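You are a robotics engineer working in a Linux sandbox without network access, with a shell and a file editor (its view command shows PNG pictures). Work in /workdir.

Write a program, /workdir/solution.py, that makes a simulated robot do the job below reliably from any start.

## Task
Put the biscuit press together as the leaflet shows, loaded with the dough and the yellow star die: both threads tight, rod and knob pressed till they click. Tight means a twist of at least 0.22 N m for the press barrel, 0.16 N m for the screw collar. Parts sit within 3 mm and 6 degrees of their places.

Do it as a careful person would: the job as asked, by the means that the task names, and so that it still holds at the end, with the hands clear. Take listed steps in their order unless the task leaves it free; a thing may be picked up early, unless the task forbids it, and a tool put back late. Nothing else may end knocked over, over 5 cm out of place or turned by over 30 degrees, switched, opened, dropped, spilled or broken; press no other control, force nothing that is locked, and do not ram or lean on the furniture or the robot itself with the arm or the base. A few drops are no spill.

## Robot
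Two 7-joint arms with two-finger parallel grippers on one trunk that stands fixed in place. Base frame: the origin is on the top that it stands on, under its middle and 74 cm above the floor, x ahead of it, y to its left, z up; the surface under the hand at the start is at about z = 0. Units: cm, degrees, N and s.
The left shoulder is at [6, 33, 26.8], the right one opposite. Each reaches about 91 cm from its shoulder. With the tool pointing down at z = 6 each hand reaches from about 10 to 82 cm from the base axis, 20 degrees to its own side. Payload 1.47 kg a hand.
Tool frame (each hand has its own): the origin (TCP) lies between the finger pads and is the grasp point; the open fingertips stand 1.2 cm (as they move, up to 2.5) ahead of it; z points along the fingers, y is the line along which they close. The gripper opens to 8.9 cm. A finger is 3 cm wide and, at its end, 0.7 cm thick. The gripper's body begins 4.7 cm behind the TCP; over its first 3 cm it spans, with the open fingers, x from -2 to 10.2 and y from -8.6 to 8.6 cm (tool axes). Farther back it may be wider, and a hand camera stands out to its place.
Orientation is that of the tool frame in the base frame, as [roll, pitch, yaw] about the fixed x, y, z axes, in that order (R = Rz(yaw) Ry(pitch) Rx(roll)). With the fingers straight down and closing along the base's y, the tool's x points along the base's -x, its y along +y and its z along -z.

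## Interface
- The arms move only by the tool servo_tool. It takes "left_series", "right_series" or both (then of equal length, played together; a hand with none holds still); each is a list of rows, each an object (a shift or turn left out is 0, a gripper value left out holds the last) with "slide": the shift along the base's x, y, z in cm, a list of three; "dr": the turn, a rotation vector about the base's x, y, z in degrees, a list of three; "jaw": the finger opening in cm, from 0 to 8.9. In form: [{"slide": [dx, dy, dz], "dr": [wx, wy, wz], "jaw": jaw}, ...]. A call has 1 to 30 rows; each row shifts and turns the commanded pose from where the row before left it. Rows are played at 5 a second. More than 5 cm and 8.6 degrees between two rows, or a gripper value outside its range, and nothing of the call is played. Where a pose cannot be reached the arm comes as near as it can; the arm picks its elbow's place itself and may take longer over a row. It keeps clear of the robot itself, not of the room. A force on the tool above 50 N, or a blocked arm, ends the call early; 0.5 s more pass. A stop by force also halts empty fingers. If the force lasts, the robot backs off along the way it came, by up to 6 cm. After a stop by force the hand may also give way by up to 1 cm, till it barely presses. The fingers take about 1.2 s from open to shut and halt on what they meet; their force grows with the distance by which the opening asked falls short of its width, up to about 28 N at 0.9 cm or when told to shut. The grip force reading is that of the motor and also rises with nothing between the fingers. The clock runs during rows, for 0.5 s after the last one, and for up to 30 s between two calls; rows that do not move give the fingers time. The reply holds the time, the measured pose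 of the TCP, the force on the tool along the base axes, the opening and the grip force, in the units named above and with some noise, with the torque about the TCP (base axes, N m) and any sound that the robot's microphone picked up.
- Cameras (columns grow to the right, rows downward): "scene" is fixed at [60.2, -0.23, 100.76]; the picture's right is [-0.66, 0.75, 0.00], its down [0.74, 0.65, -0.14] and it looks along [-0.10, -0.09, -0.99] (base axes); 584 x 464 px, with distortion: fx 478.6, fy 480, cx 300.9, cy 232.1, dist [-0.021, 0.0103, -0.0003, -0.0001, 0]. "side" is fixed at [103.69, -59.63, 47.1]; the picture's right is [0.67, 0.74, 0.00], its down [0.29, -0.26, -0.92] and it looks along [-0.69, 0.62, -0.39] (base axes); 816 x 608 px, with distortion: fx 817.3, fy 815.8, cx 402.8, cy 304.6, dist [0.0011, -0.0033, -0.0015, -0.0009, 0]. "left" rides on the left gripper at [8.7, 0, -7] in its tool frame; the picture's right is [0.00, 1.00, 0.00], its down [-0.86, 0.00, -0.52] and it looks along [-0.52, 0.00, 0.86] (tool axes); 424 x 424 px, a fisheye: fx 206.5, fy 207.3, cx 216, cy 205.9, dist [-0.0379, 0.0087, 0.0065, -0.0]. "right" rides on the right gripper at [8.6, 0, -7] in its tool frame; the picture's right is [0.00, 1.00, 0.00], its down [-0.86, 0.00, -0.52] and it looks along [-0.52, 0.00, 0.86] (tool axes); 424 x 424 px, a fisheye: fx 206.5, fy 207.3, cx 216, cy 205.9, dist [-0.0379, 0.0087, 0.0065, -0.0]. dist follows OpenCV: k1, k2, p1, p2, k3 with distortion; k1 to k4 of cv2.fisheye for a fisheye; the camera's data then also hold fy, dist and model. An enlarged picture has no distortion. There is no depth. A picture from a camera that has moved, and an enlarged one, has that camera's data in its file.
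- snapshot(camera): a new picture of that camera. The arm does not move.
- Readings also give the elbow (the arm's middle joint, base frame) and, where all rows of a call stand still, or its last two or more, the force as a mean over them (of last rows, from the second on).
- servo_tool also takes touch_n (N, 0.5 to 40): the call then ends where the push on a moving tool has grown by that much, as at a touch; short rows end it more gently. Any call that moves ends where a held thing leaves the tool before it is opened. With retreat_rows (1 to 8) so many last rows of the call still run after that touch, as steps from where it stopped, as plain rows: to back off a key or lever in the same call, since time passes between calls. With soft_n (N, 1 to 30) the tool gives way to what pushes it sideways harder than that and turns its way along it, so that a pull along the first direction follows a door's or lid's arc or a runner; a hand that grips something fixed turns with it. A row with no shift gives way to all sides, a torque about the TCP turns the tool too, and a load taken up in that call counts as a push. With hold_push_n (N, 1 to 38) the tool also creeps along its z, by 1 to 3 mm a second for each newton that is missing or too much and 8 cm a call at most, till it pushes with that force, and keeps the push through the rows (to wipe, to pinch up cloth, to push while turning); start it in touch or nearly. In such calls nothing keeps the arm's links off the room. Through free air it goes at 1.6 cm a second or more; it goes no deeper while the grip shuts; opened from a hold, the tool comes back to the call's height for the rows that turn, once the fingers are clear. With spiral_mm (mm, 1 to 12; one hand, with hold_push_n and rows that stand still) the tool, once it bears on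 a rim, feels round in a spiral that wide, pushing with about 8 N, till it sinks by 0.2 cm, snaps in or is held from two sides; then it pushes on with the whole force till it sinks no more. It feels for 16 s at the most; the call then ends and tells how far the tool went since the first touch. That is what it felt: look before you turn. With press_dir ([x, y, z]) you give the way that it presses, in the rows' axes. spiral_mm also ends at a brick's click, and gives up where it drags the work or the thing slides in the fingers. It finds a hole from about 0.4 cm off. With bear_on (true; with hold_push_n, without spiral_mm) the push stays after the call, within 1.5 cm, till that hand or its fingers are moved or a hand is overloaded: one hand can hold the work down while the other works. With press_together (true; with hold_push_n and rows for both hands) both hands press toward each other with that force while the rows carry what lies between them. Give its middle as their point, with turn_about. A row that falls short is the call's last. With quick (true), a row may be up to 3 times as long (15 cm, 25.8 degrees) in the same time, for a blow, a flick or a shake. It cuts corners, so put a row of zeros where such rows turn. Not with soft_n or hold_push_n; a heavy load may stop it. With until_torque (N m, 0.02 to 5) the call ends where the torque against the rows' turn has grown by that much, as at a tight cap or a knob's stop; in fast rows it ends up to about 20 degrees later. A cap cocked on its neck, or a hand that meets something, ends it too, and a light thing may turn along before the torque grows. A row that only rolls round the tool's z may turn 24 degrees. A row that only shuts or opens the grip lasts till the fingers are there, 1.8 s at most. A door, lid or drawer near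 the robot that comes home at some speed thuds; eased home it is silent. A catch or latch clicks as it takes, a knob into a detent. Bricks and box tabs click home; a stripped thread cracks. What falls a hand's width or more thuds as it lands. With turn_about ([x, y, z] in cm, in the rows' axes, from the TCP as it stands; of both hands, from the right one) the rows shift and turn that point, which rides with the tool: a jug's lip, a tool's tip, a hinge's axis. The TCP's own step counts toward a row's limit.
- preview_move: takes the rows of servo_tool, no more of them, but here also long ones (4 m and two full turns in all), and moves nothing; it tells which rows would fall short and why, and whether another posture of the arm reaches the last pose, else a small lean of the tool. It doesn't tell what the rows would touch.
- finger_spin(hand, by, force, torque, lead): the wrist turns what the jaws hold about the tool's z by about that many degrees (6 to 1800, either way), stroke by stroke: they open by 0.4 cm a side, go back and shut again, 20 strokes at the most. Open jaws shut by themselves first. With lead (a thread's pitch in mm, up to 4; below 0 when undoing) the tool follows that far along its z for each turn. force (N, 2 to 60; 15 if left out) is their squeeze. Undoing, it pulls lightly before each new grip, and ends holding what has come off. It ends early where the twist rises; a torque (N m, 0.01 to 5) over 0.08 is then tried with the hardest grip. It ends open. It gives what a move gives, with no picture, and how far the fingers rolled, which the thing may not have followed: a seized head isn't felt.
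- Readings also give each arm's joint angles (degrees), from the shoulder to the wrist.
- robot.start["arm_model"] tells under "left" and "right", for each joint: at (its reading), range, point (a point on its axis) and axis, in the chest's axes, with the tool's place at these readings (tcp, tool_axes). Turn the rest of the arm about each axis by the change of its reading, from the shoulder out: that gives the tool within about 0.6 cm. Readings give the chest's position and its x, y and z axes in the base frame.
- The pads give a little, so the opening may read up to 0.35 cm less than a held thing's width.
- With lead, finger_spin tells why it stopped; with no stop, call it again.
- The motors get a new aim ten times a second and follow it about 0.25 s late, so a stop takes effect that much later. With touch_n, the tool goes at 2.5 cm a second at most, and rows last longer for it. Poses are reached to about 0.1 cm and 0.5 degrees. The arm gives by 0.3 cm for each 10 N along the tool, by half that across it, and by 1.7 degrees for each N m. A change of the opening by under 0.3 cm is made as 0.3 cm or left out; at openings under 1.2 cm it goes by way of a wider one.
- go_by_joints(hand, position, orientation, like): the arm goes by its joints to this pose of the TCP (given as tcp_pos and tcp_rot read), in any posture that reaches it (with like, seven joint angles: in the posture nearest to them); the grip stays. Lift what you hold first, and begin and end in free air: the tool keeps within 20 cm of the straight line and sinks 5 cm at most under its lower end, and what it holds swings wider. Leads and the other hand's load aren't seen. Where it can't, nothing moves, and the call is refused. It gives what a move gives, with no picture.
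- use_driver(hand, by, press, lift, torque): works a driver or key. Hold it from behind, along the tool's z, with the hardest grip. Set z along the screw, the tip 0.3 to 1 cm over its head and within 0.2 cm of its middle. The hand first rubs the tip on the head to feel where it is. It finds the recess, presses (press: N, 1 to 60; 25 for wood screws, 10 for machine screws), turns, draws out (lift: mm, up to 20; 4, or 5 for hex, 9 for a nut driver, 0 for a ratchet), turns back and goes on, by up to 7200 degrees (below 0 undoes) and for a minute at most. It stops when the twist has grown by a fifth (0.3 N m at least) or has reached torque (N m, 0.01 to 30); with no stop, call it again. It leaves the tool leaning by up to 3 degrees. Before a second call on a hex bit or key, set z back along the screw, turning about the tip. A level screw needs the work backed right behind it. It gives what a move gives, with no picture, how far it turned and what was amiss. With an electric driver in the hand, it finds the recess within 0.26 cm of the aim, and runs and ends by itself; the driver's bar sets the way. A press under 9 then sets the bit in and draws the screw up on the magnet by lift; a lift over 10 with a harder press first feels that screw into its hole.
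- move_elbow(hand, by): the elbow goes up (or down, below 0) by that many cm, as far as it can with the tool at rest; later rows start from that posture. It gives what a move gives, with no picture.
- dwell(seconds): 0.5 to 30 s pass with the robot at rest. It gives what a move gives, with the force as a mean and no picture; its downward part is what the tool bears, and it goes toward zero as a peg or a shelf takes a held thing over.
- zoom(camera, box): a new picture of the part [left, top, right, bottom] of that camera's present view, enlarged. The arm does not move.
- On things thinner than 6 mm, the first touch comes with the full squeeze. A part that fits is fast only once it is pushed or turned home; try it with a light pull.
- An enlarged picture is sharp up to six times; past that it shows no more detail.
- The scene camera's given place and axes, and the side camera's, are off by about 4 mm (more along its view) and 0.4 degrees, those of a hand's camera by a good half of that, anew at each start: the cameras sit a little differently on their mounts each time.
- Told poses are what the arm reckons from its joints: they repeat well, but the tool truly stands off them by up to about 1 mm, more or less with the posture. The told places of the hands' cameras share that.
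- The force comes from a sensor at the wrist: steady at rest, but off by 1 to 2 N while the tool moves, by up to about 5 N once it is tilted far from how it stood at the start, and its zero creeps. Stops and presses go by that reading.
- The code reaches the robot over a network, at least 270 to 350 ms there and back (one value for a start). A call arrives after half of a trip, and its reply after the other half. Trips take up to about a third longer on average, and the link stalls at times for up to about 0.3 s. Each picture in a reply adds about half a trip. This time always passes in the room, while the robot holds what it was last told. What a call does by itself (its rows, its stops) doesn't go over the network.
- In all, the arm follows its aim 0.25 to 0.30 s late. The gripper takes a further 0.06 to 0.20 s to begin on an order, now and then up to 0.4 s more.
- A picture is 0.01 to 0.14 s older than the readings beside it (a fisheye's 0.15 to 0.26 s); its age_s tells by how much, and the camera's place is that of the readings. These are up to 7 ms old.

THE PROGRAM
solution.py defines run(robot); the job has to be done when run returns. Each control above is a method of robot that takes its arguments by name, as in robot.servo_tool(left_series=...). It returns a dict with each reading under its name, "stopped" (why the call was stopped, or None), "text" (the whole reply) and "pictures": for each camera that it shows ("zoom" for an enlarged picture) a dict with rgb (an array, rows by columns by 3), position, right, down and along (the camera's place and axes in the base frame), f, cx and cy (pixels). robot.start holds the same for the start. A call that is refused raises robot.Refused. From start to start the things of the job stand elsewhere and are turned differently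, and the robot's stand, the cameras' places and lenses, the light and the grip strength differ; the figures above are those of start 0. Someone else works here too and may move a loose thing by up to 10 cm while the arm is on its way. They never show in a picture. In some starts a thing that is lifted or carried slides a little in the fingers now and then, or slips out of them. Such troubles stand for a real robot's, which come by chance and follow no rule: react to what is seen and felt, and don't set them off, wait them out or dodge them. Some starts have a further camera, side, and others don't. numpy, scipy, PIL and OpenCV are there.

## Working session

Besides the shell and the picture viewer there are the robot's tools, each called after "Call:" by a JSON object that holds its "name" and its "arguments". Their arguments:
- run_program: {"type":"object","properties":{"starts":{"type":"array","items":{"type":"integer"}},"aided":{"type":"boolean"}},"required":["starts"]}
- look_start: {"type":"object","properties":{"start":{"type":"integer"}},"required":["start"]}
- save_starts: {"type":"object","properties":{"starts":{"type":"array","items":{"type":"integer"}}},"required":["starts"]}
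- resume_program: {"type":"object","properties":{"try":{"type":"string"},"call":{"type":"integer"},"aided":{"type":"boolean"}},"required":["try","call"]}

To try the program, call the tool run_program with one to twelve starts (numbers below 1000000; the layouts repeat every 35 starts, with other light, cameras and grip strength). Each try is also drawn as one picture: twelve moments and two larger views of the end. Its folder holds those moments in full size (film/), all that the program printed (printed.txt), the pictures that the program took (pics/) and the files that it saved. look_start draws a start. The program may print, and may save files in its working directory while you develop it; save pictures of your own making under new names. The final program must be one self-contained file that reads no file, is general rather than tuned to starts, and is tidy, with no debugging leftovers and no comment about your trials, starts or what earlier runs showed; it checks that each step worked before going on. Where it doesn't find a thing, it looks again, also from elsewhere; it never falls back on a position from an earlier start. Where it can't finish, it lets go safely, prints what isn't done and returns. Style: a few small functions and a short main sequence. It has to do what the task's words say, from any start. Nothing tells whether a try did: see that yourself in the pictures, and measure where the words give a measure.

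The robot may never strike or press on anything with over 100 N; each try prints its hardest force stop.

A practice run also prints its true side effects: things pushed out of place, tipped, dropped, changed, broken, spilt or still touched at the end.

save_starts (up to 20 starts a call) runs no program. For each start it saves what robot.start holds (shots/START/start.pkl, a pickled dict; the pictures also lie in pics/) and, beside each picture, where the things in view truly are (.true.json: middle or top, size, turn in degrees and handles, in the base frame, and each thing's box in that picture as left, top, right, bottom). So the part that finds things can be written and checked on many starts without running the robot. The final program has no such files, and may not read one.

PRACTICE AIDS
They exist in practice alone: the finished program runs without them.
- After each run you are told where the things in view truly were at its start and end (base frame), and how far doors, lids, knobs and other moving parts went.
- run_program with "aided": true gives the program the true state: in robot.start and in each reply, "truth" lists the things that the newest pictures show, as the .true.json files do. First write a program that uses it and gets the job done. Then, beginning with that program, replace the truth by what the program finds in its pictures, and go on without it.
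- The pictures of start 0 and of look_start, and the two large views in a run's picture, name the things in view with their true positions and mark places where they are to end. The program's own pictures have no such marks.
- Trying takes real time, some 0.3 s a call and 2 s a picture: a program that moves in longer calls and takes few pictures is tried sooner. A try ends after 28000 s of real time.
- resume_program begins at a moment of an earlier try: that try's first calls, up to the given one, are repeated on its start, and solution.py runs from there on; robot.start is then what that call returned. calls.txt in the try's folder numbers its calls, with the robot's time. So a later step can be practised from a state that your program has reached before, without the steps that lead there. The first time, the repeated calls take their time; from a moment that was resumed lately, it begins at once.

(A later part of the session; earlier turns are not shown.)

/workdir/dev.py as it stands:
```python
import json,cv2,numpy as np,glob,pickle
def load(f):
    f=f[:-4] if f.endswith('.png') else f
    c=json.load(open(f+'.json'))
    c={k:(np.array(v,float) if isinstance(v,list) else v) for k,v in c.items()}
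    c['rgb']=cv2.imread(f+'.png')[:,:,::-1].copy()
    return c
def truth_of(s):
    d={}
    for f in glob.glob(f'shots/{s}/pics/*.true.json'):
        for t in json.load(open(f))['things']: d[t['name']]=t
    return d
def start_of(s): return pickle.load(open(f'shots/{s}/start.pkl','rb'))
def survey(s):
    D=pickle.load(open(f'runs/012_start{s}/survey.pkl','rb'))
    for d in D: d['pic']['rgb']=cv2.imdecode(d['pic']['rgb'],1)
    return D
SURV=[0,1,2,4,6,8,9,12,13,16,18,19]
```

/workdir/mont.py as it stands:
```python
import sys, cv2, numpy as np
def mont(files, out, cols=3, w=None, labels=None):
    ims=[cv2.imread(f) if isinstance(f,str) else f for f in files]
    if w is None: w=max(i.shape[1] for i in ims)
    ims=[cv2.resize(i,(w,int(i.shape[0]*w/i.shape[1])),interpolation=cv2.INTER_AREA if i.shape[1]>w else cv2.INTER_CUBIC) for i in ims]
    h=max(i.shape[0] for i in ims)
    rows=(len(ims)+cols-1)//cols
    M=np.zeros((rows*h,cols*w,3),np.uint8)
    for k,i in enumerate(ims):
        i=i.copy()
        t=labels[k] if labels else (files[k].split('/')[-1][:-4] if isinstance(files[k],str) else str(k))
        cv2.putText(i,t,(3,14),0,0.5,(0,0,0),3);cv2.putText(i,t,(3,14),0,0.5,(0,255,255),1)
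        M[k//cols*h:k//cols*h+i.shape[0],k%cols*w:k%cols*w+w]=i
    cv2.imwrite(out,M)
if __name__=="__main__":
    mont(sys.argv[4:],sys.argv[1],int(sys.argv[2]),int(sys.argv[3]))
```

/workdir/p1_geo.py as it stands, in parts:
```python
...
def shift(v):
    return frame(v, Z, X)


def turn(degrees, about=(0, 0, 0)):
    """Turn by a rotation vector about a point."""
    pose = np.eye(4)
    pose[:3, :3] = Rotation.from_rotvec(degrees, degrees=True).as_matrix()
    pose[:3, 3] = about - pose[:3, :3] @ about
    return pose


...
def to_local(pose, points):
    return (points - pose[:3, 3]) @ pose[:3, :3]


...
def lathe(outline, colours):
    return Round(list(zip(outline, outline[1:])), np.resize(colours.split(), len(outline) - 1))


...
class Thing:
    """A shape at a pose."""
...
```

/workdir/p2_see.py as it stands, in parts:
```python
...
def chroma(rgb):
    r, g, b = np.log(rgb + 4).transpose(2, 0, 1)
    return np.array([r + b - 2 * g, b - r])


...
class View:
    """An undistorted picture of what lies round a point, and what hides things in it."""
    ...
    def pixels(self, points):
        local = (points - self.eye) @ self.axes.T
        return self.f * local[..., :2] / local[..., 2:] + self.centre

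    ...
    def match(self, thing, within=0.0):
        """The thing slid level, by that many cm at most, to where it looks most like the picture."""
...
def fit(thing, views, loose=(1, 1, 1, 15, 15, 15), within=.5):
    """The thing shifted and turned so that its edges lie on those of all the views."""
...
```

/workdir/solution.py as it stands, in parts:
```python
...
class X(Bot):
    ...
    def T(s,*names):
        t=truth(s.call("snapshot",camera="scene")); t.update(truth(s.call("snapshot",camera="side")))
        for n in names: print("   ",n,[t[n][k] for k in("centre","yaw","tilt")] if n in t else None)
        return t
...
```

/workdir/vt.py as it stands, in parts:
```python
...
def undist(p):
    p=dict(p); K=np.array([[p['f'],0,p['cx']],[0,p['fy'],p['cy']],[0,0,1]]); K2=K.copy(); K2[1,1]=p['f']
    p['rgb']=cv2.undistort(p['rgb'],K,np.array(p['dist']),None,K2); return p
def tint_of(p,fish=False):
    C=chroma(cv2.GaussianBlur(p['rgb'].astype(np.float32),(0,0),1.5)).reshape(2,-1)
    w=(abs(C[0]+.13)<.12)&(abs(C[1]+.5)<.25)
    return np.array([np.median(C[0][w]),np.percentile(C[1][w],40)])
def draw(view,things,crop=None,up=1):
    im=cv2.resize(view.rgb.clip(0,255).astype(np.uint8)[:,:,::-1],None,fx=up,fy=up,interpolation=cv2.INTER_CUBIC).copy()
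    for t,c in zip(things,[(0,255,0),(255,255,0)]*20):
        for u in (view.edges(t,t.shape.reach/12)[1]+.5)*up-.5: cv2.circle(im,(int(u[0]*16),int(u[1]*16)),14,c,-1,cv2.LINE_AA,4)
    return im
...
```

View /workdir/v/a.png

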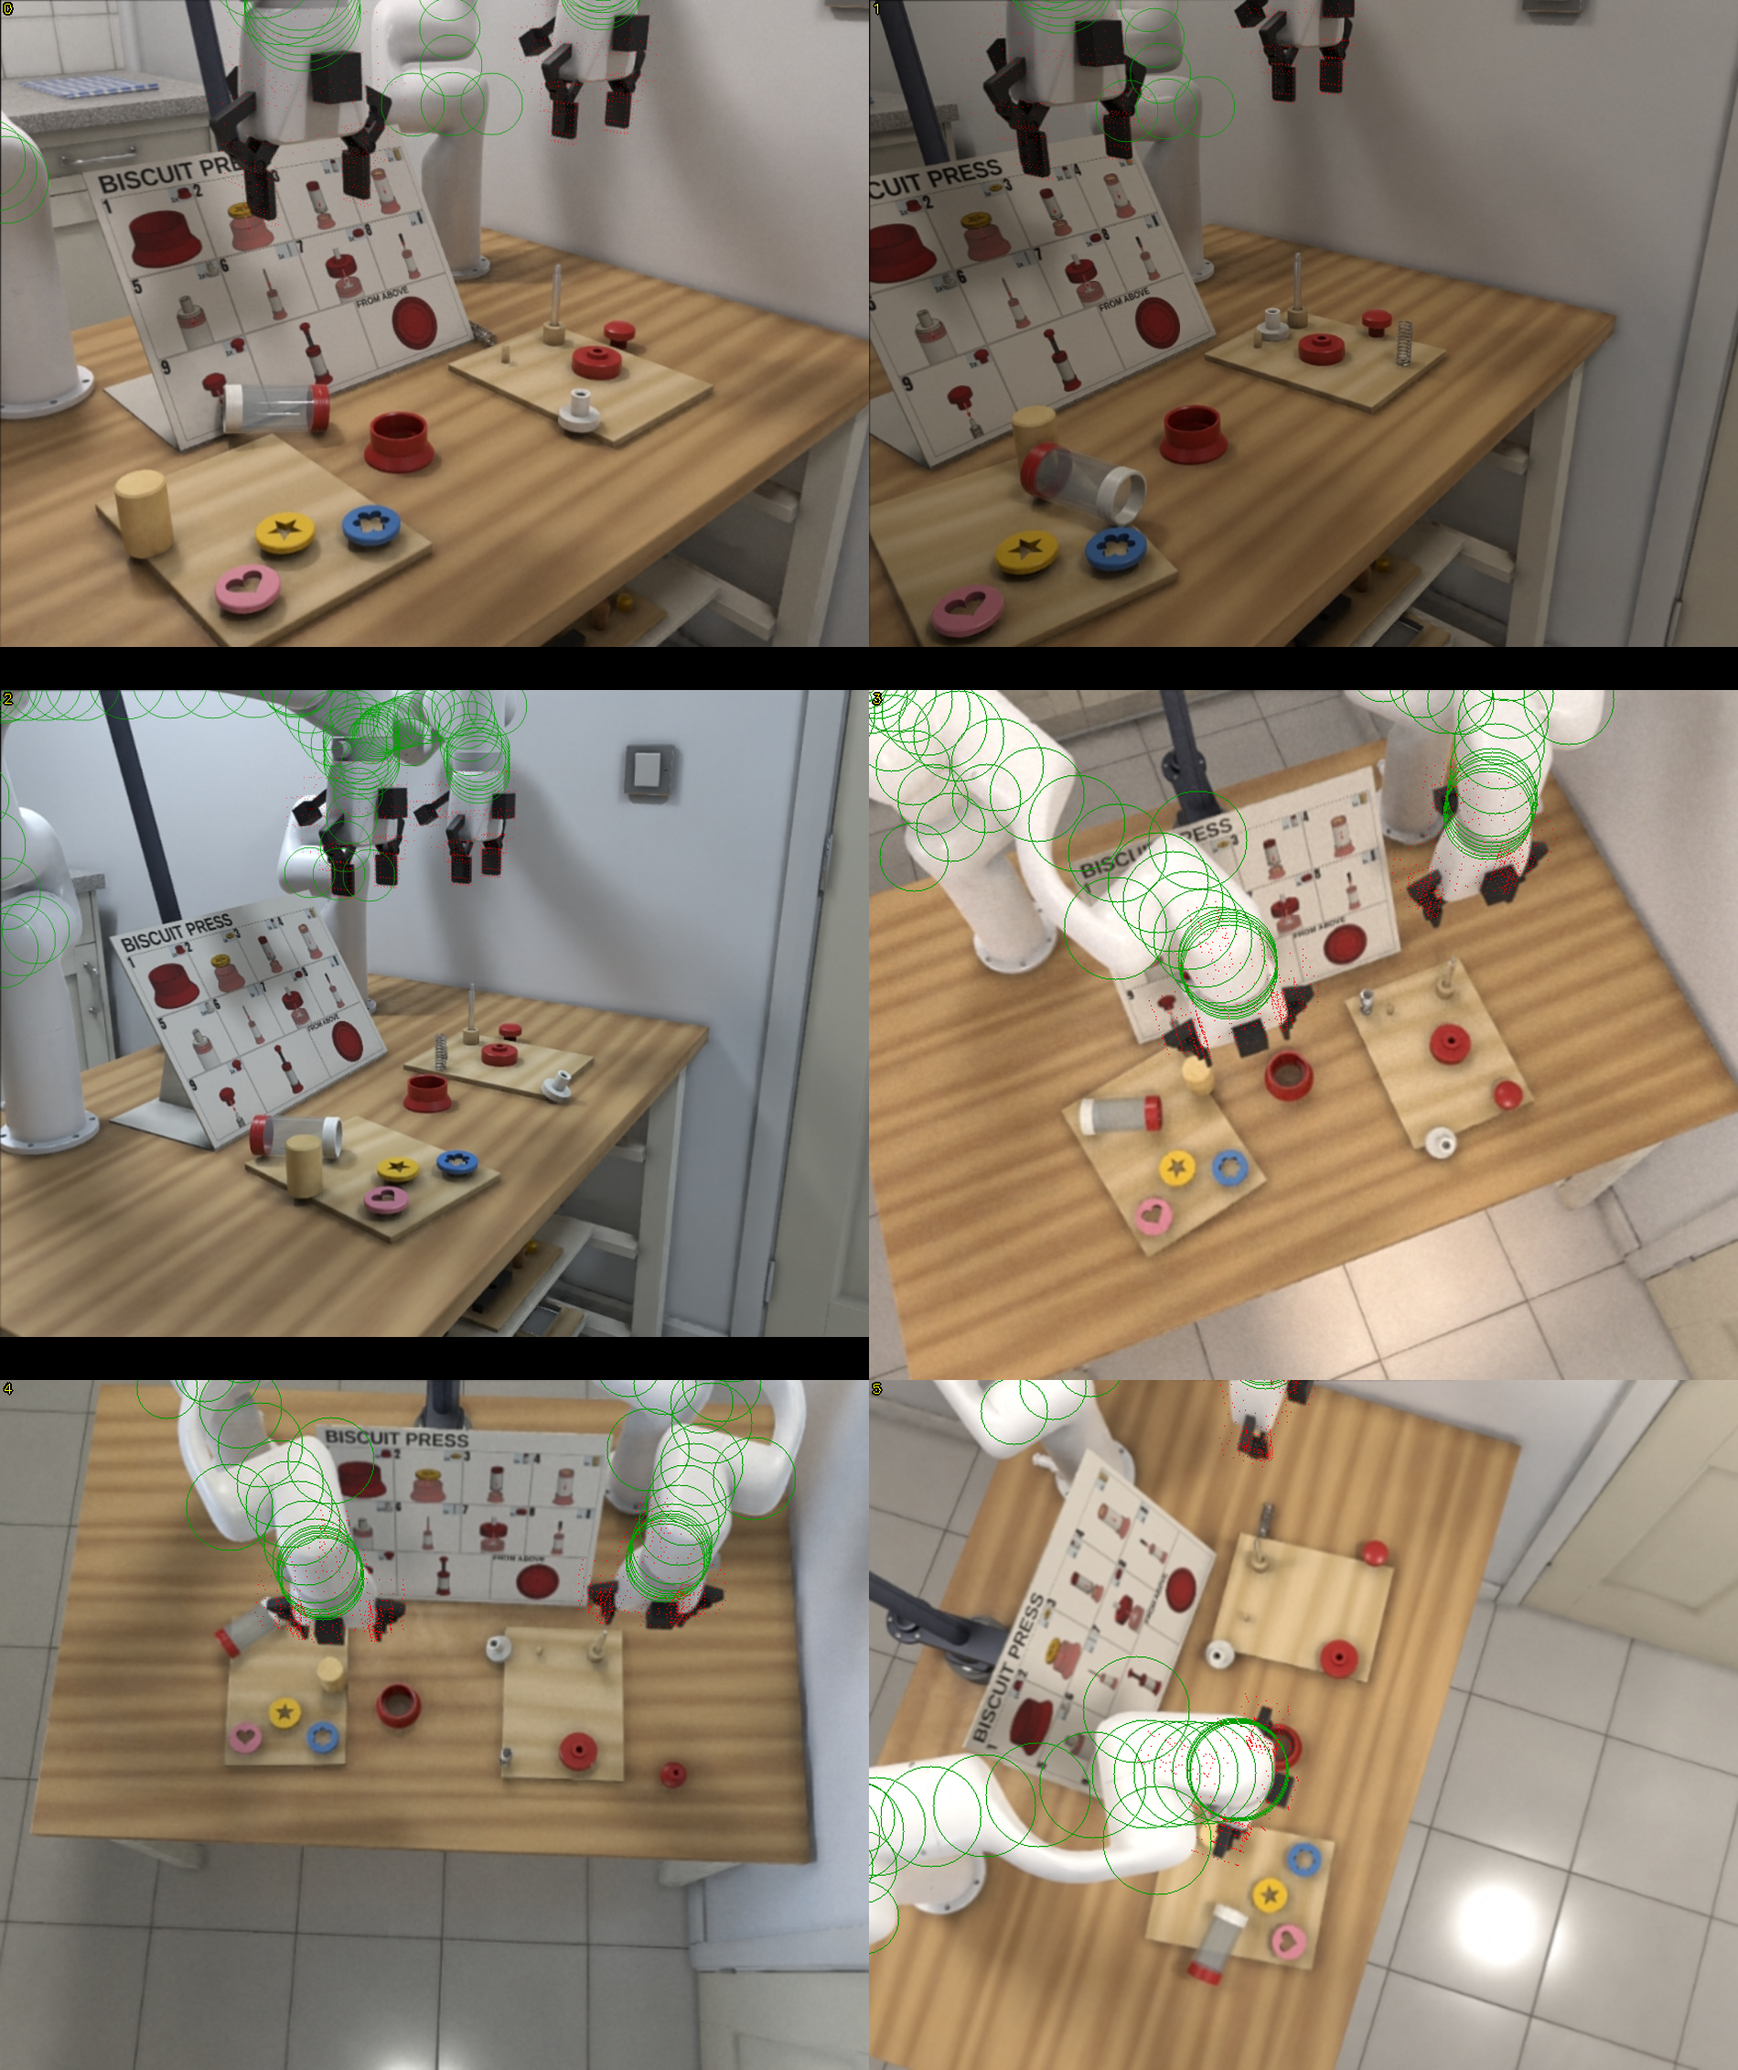

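```bash
cd /workdir; cat > /tmp/c.py <<'E'
exec(open('vt.py').read())
ims=[]
for s in range(20):
    ST=start_of(s); T=truth_of(s); o=[]
    g=np.mgrid[-10:90:.25,-110:100:.25].transpose(1,2,0)
    r=[]
    for c in('scene','side'):
        pic=undist(ST['pictures'][c]); v=View(pic,tint_of(ST['pictures'][c]),np.array([45,0,0.]))
        u=v.pixels(np.dstack([g,0*g[...,0]])).astype(np.float32); im=cv2.remap(pic['rgb'],u,None,cv2.INTER_LINEAR)
        C=chroma(im.astype(np.float32))-tint_of(ST['pictures'][c])[:,None,None]; w=(abs(C[0])<.12)&(C[1]<.2)&(C[1]>-.2)&(im.sum(2)>0)
        w=cv2.morphologyEx(w.astype(np.uint8),cv2.MORPH_OPEN,np.ones((9,9)))>0
        r.append((g[...,0][w&(abs(g[...,1])<30)].max(),g[...,1][w&(abs(g[...,0]-45)<10)].min(),g[...,1][w&(abs(g[...,0]-45)<10)].max()))
    print(s,np.array(r).ravel(),end=' ')
    if s in SURV:
        d=[d for d in survey(s) if d['kind']=='close' and d['name']=='plunger rod'][0]
        b=T['plunger board']; B=shift(np.r_[b['centre'][:2],0])@turn(Z*(b['yaw']-90))
        v=View(d['pic'],np.zeros(2),np.array(T['plunger rod']['centre']))
        peg=Thing(lathe([(0,1),(.45,1),(.45,3),(0,3)],'any'),B@shift([-8,-3,0])); hol=Thing(lathe([(0,1),(1.4,1),(1.4,3.4),(.69,3.4),(.69,1)],'any'),B@shift([-8,5,0]))
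        hol=fit(hol,[v],(.5,.5,.01,.1,.1,.1)); peg=fit(v.match(peg,1.),[v],(.5,.5,.01,.1,.1,.1)); print(to_local(B,hol.foot),to_local(B,peg.foot),end='')
        ims.append(draw(v,[hol,peg]))
    print()
mont(ims[:4],'v/a.png',4,424)
E
python3 - </tmp/c.py
```

```text
0 [ 70. -66.  54.  76. -49.  55.] Traceback (most recent call last):
  File "<stdin>", line 19, in <module>
  File "<string>", line 162, in fit
  File "<string>", line 112, in match
KeyError: np.str_('any')
```

View /workdir/v/a.png

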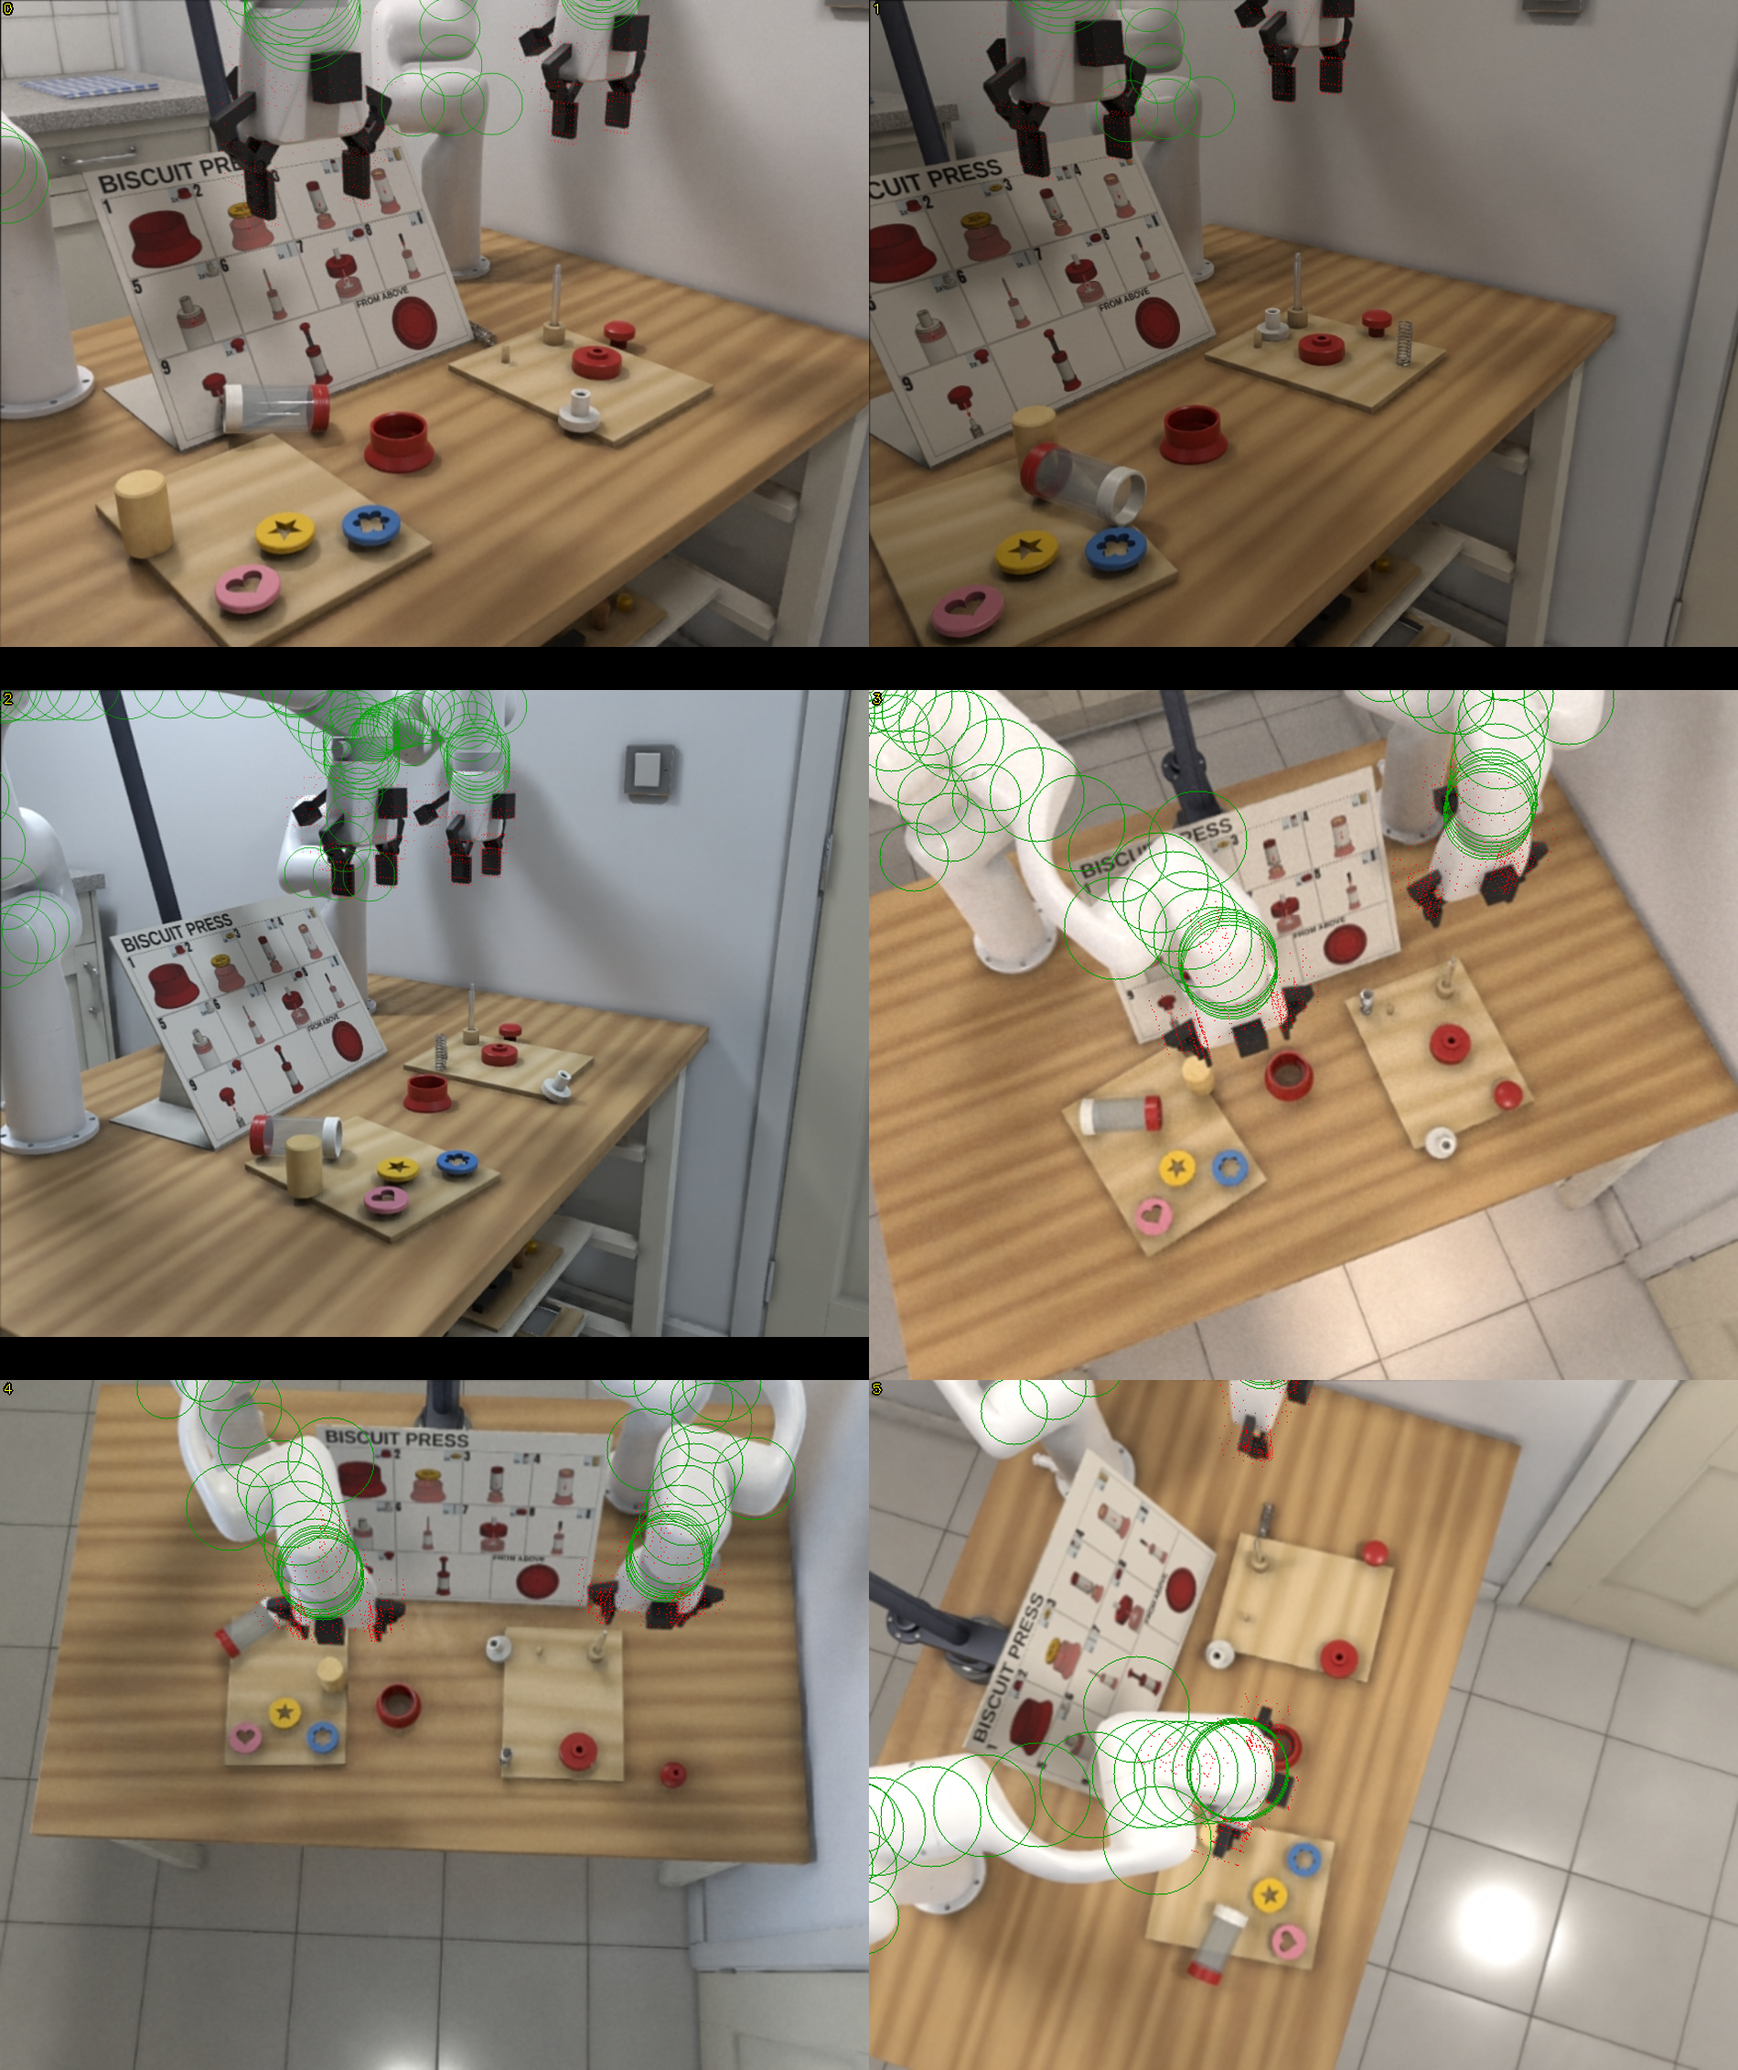

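```bash
cd /workdir; sed -i "s/'any'/'board'/g" /tmp/c.py; python3 - </tmp/c.py
```

```text
0 [ 70. -66.  54.  76. -49.  55.] [-7.73  4.88 -0.  ] [-7.78 -4.23 -0.  ]
1 [ 69.   -53.25  58.5   70.25 -43.75  59.  ] [-7.83  5.01  0.  ] [-7.76 -4.1  -0.  ]
2 [ 70.75 -47.75  58.75  74.25 -40.5   61.25] [-8.02  5.21 -0.  ] [-6.95 -3.31 -0.  ]
3 [ 69.5  -60.5   56.75  75.5  -39.75  58.75] 
4 [ 69.25 -60.75  59.    79.75 -57.5   60.25] [-8.    4.92  0.  ] [-7.96 -4.17  0.  ]
5 [ 69.25 -57.25  52.75  71.25 -50.    53.5 ] 
6 [ 70.25 -61.    58.75  70.75 -41.5   57.5 ] [-7.93  4.95 -0.  ] [-7.91 -3.91  0.  ]
7 [ 69.25 -57.    59.    75.25 -60.5   60.25] 
8 [ 69.   -50.    63.75  71.   -41.5   65.25] [-7.85  5.18  0.  ] [-8.63 -3.62  0.  ]
9 [ 70.25 -54.    44.25  71.25 -45.    53.25] [-8.   5.1 -0. ] [-7.43 -3.61  0.  ]
10 [ 70.   -60.5   41.    72.5  -73.5   52.75] 
11 [ 69.25 -62.75  47.75  71.75 -73.    47.5 ] 
12 [ 70.5  -50.5   55.5   72.25 -50.25  58.25] [-8.01  5.06  0.  ] [-7.41 -3.74 -0.  ]
13 [ 69.75 -36.25  59.5   70.75 -43.75  59.75] [-7.78  5.26  0.  ] [-7.75 -3.93  0.  ]
14 [ 70.   -60.5   50.    71.75 -41.    59.5 ] 
15 [ 70.25 -52.75  57.75  71.5  -61.75  59.5 ] 
16 [ 71.75 -61.    58.25  70.25 -40.5   60.  ] [-7.89  5.37  0.  ] [-7.38 -3.43 -0.  ]
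17 [ 70.   -65.75  49.    75.   -59.5   50.25] 
18 [ 70.25 -60.    59.25  70.5  -46.5   59.75] [-7.7   4.88 -0.  ] [-7.19 -3.82 -0.  ]
19 [ 69.75 -50.75  58.5   83.25 -62.5   57.75] [-7.93  4.96 -0.  ] [-7.72 -4.26  0.  ]
```

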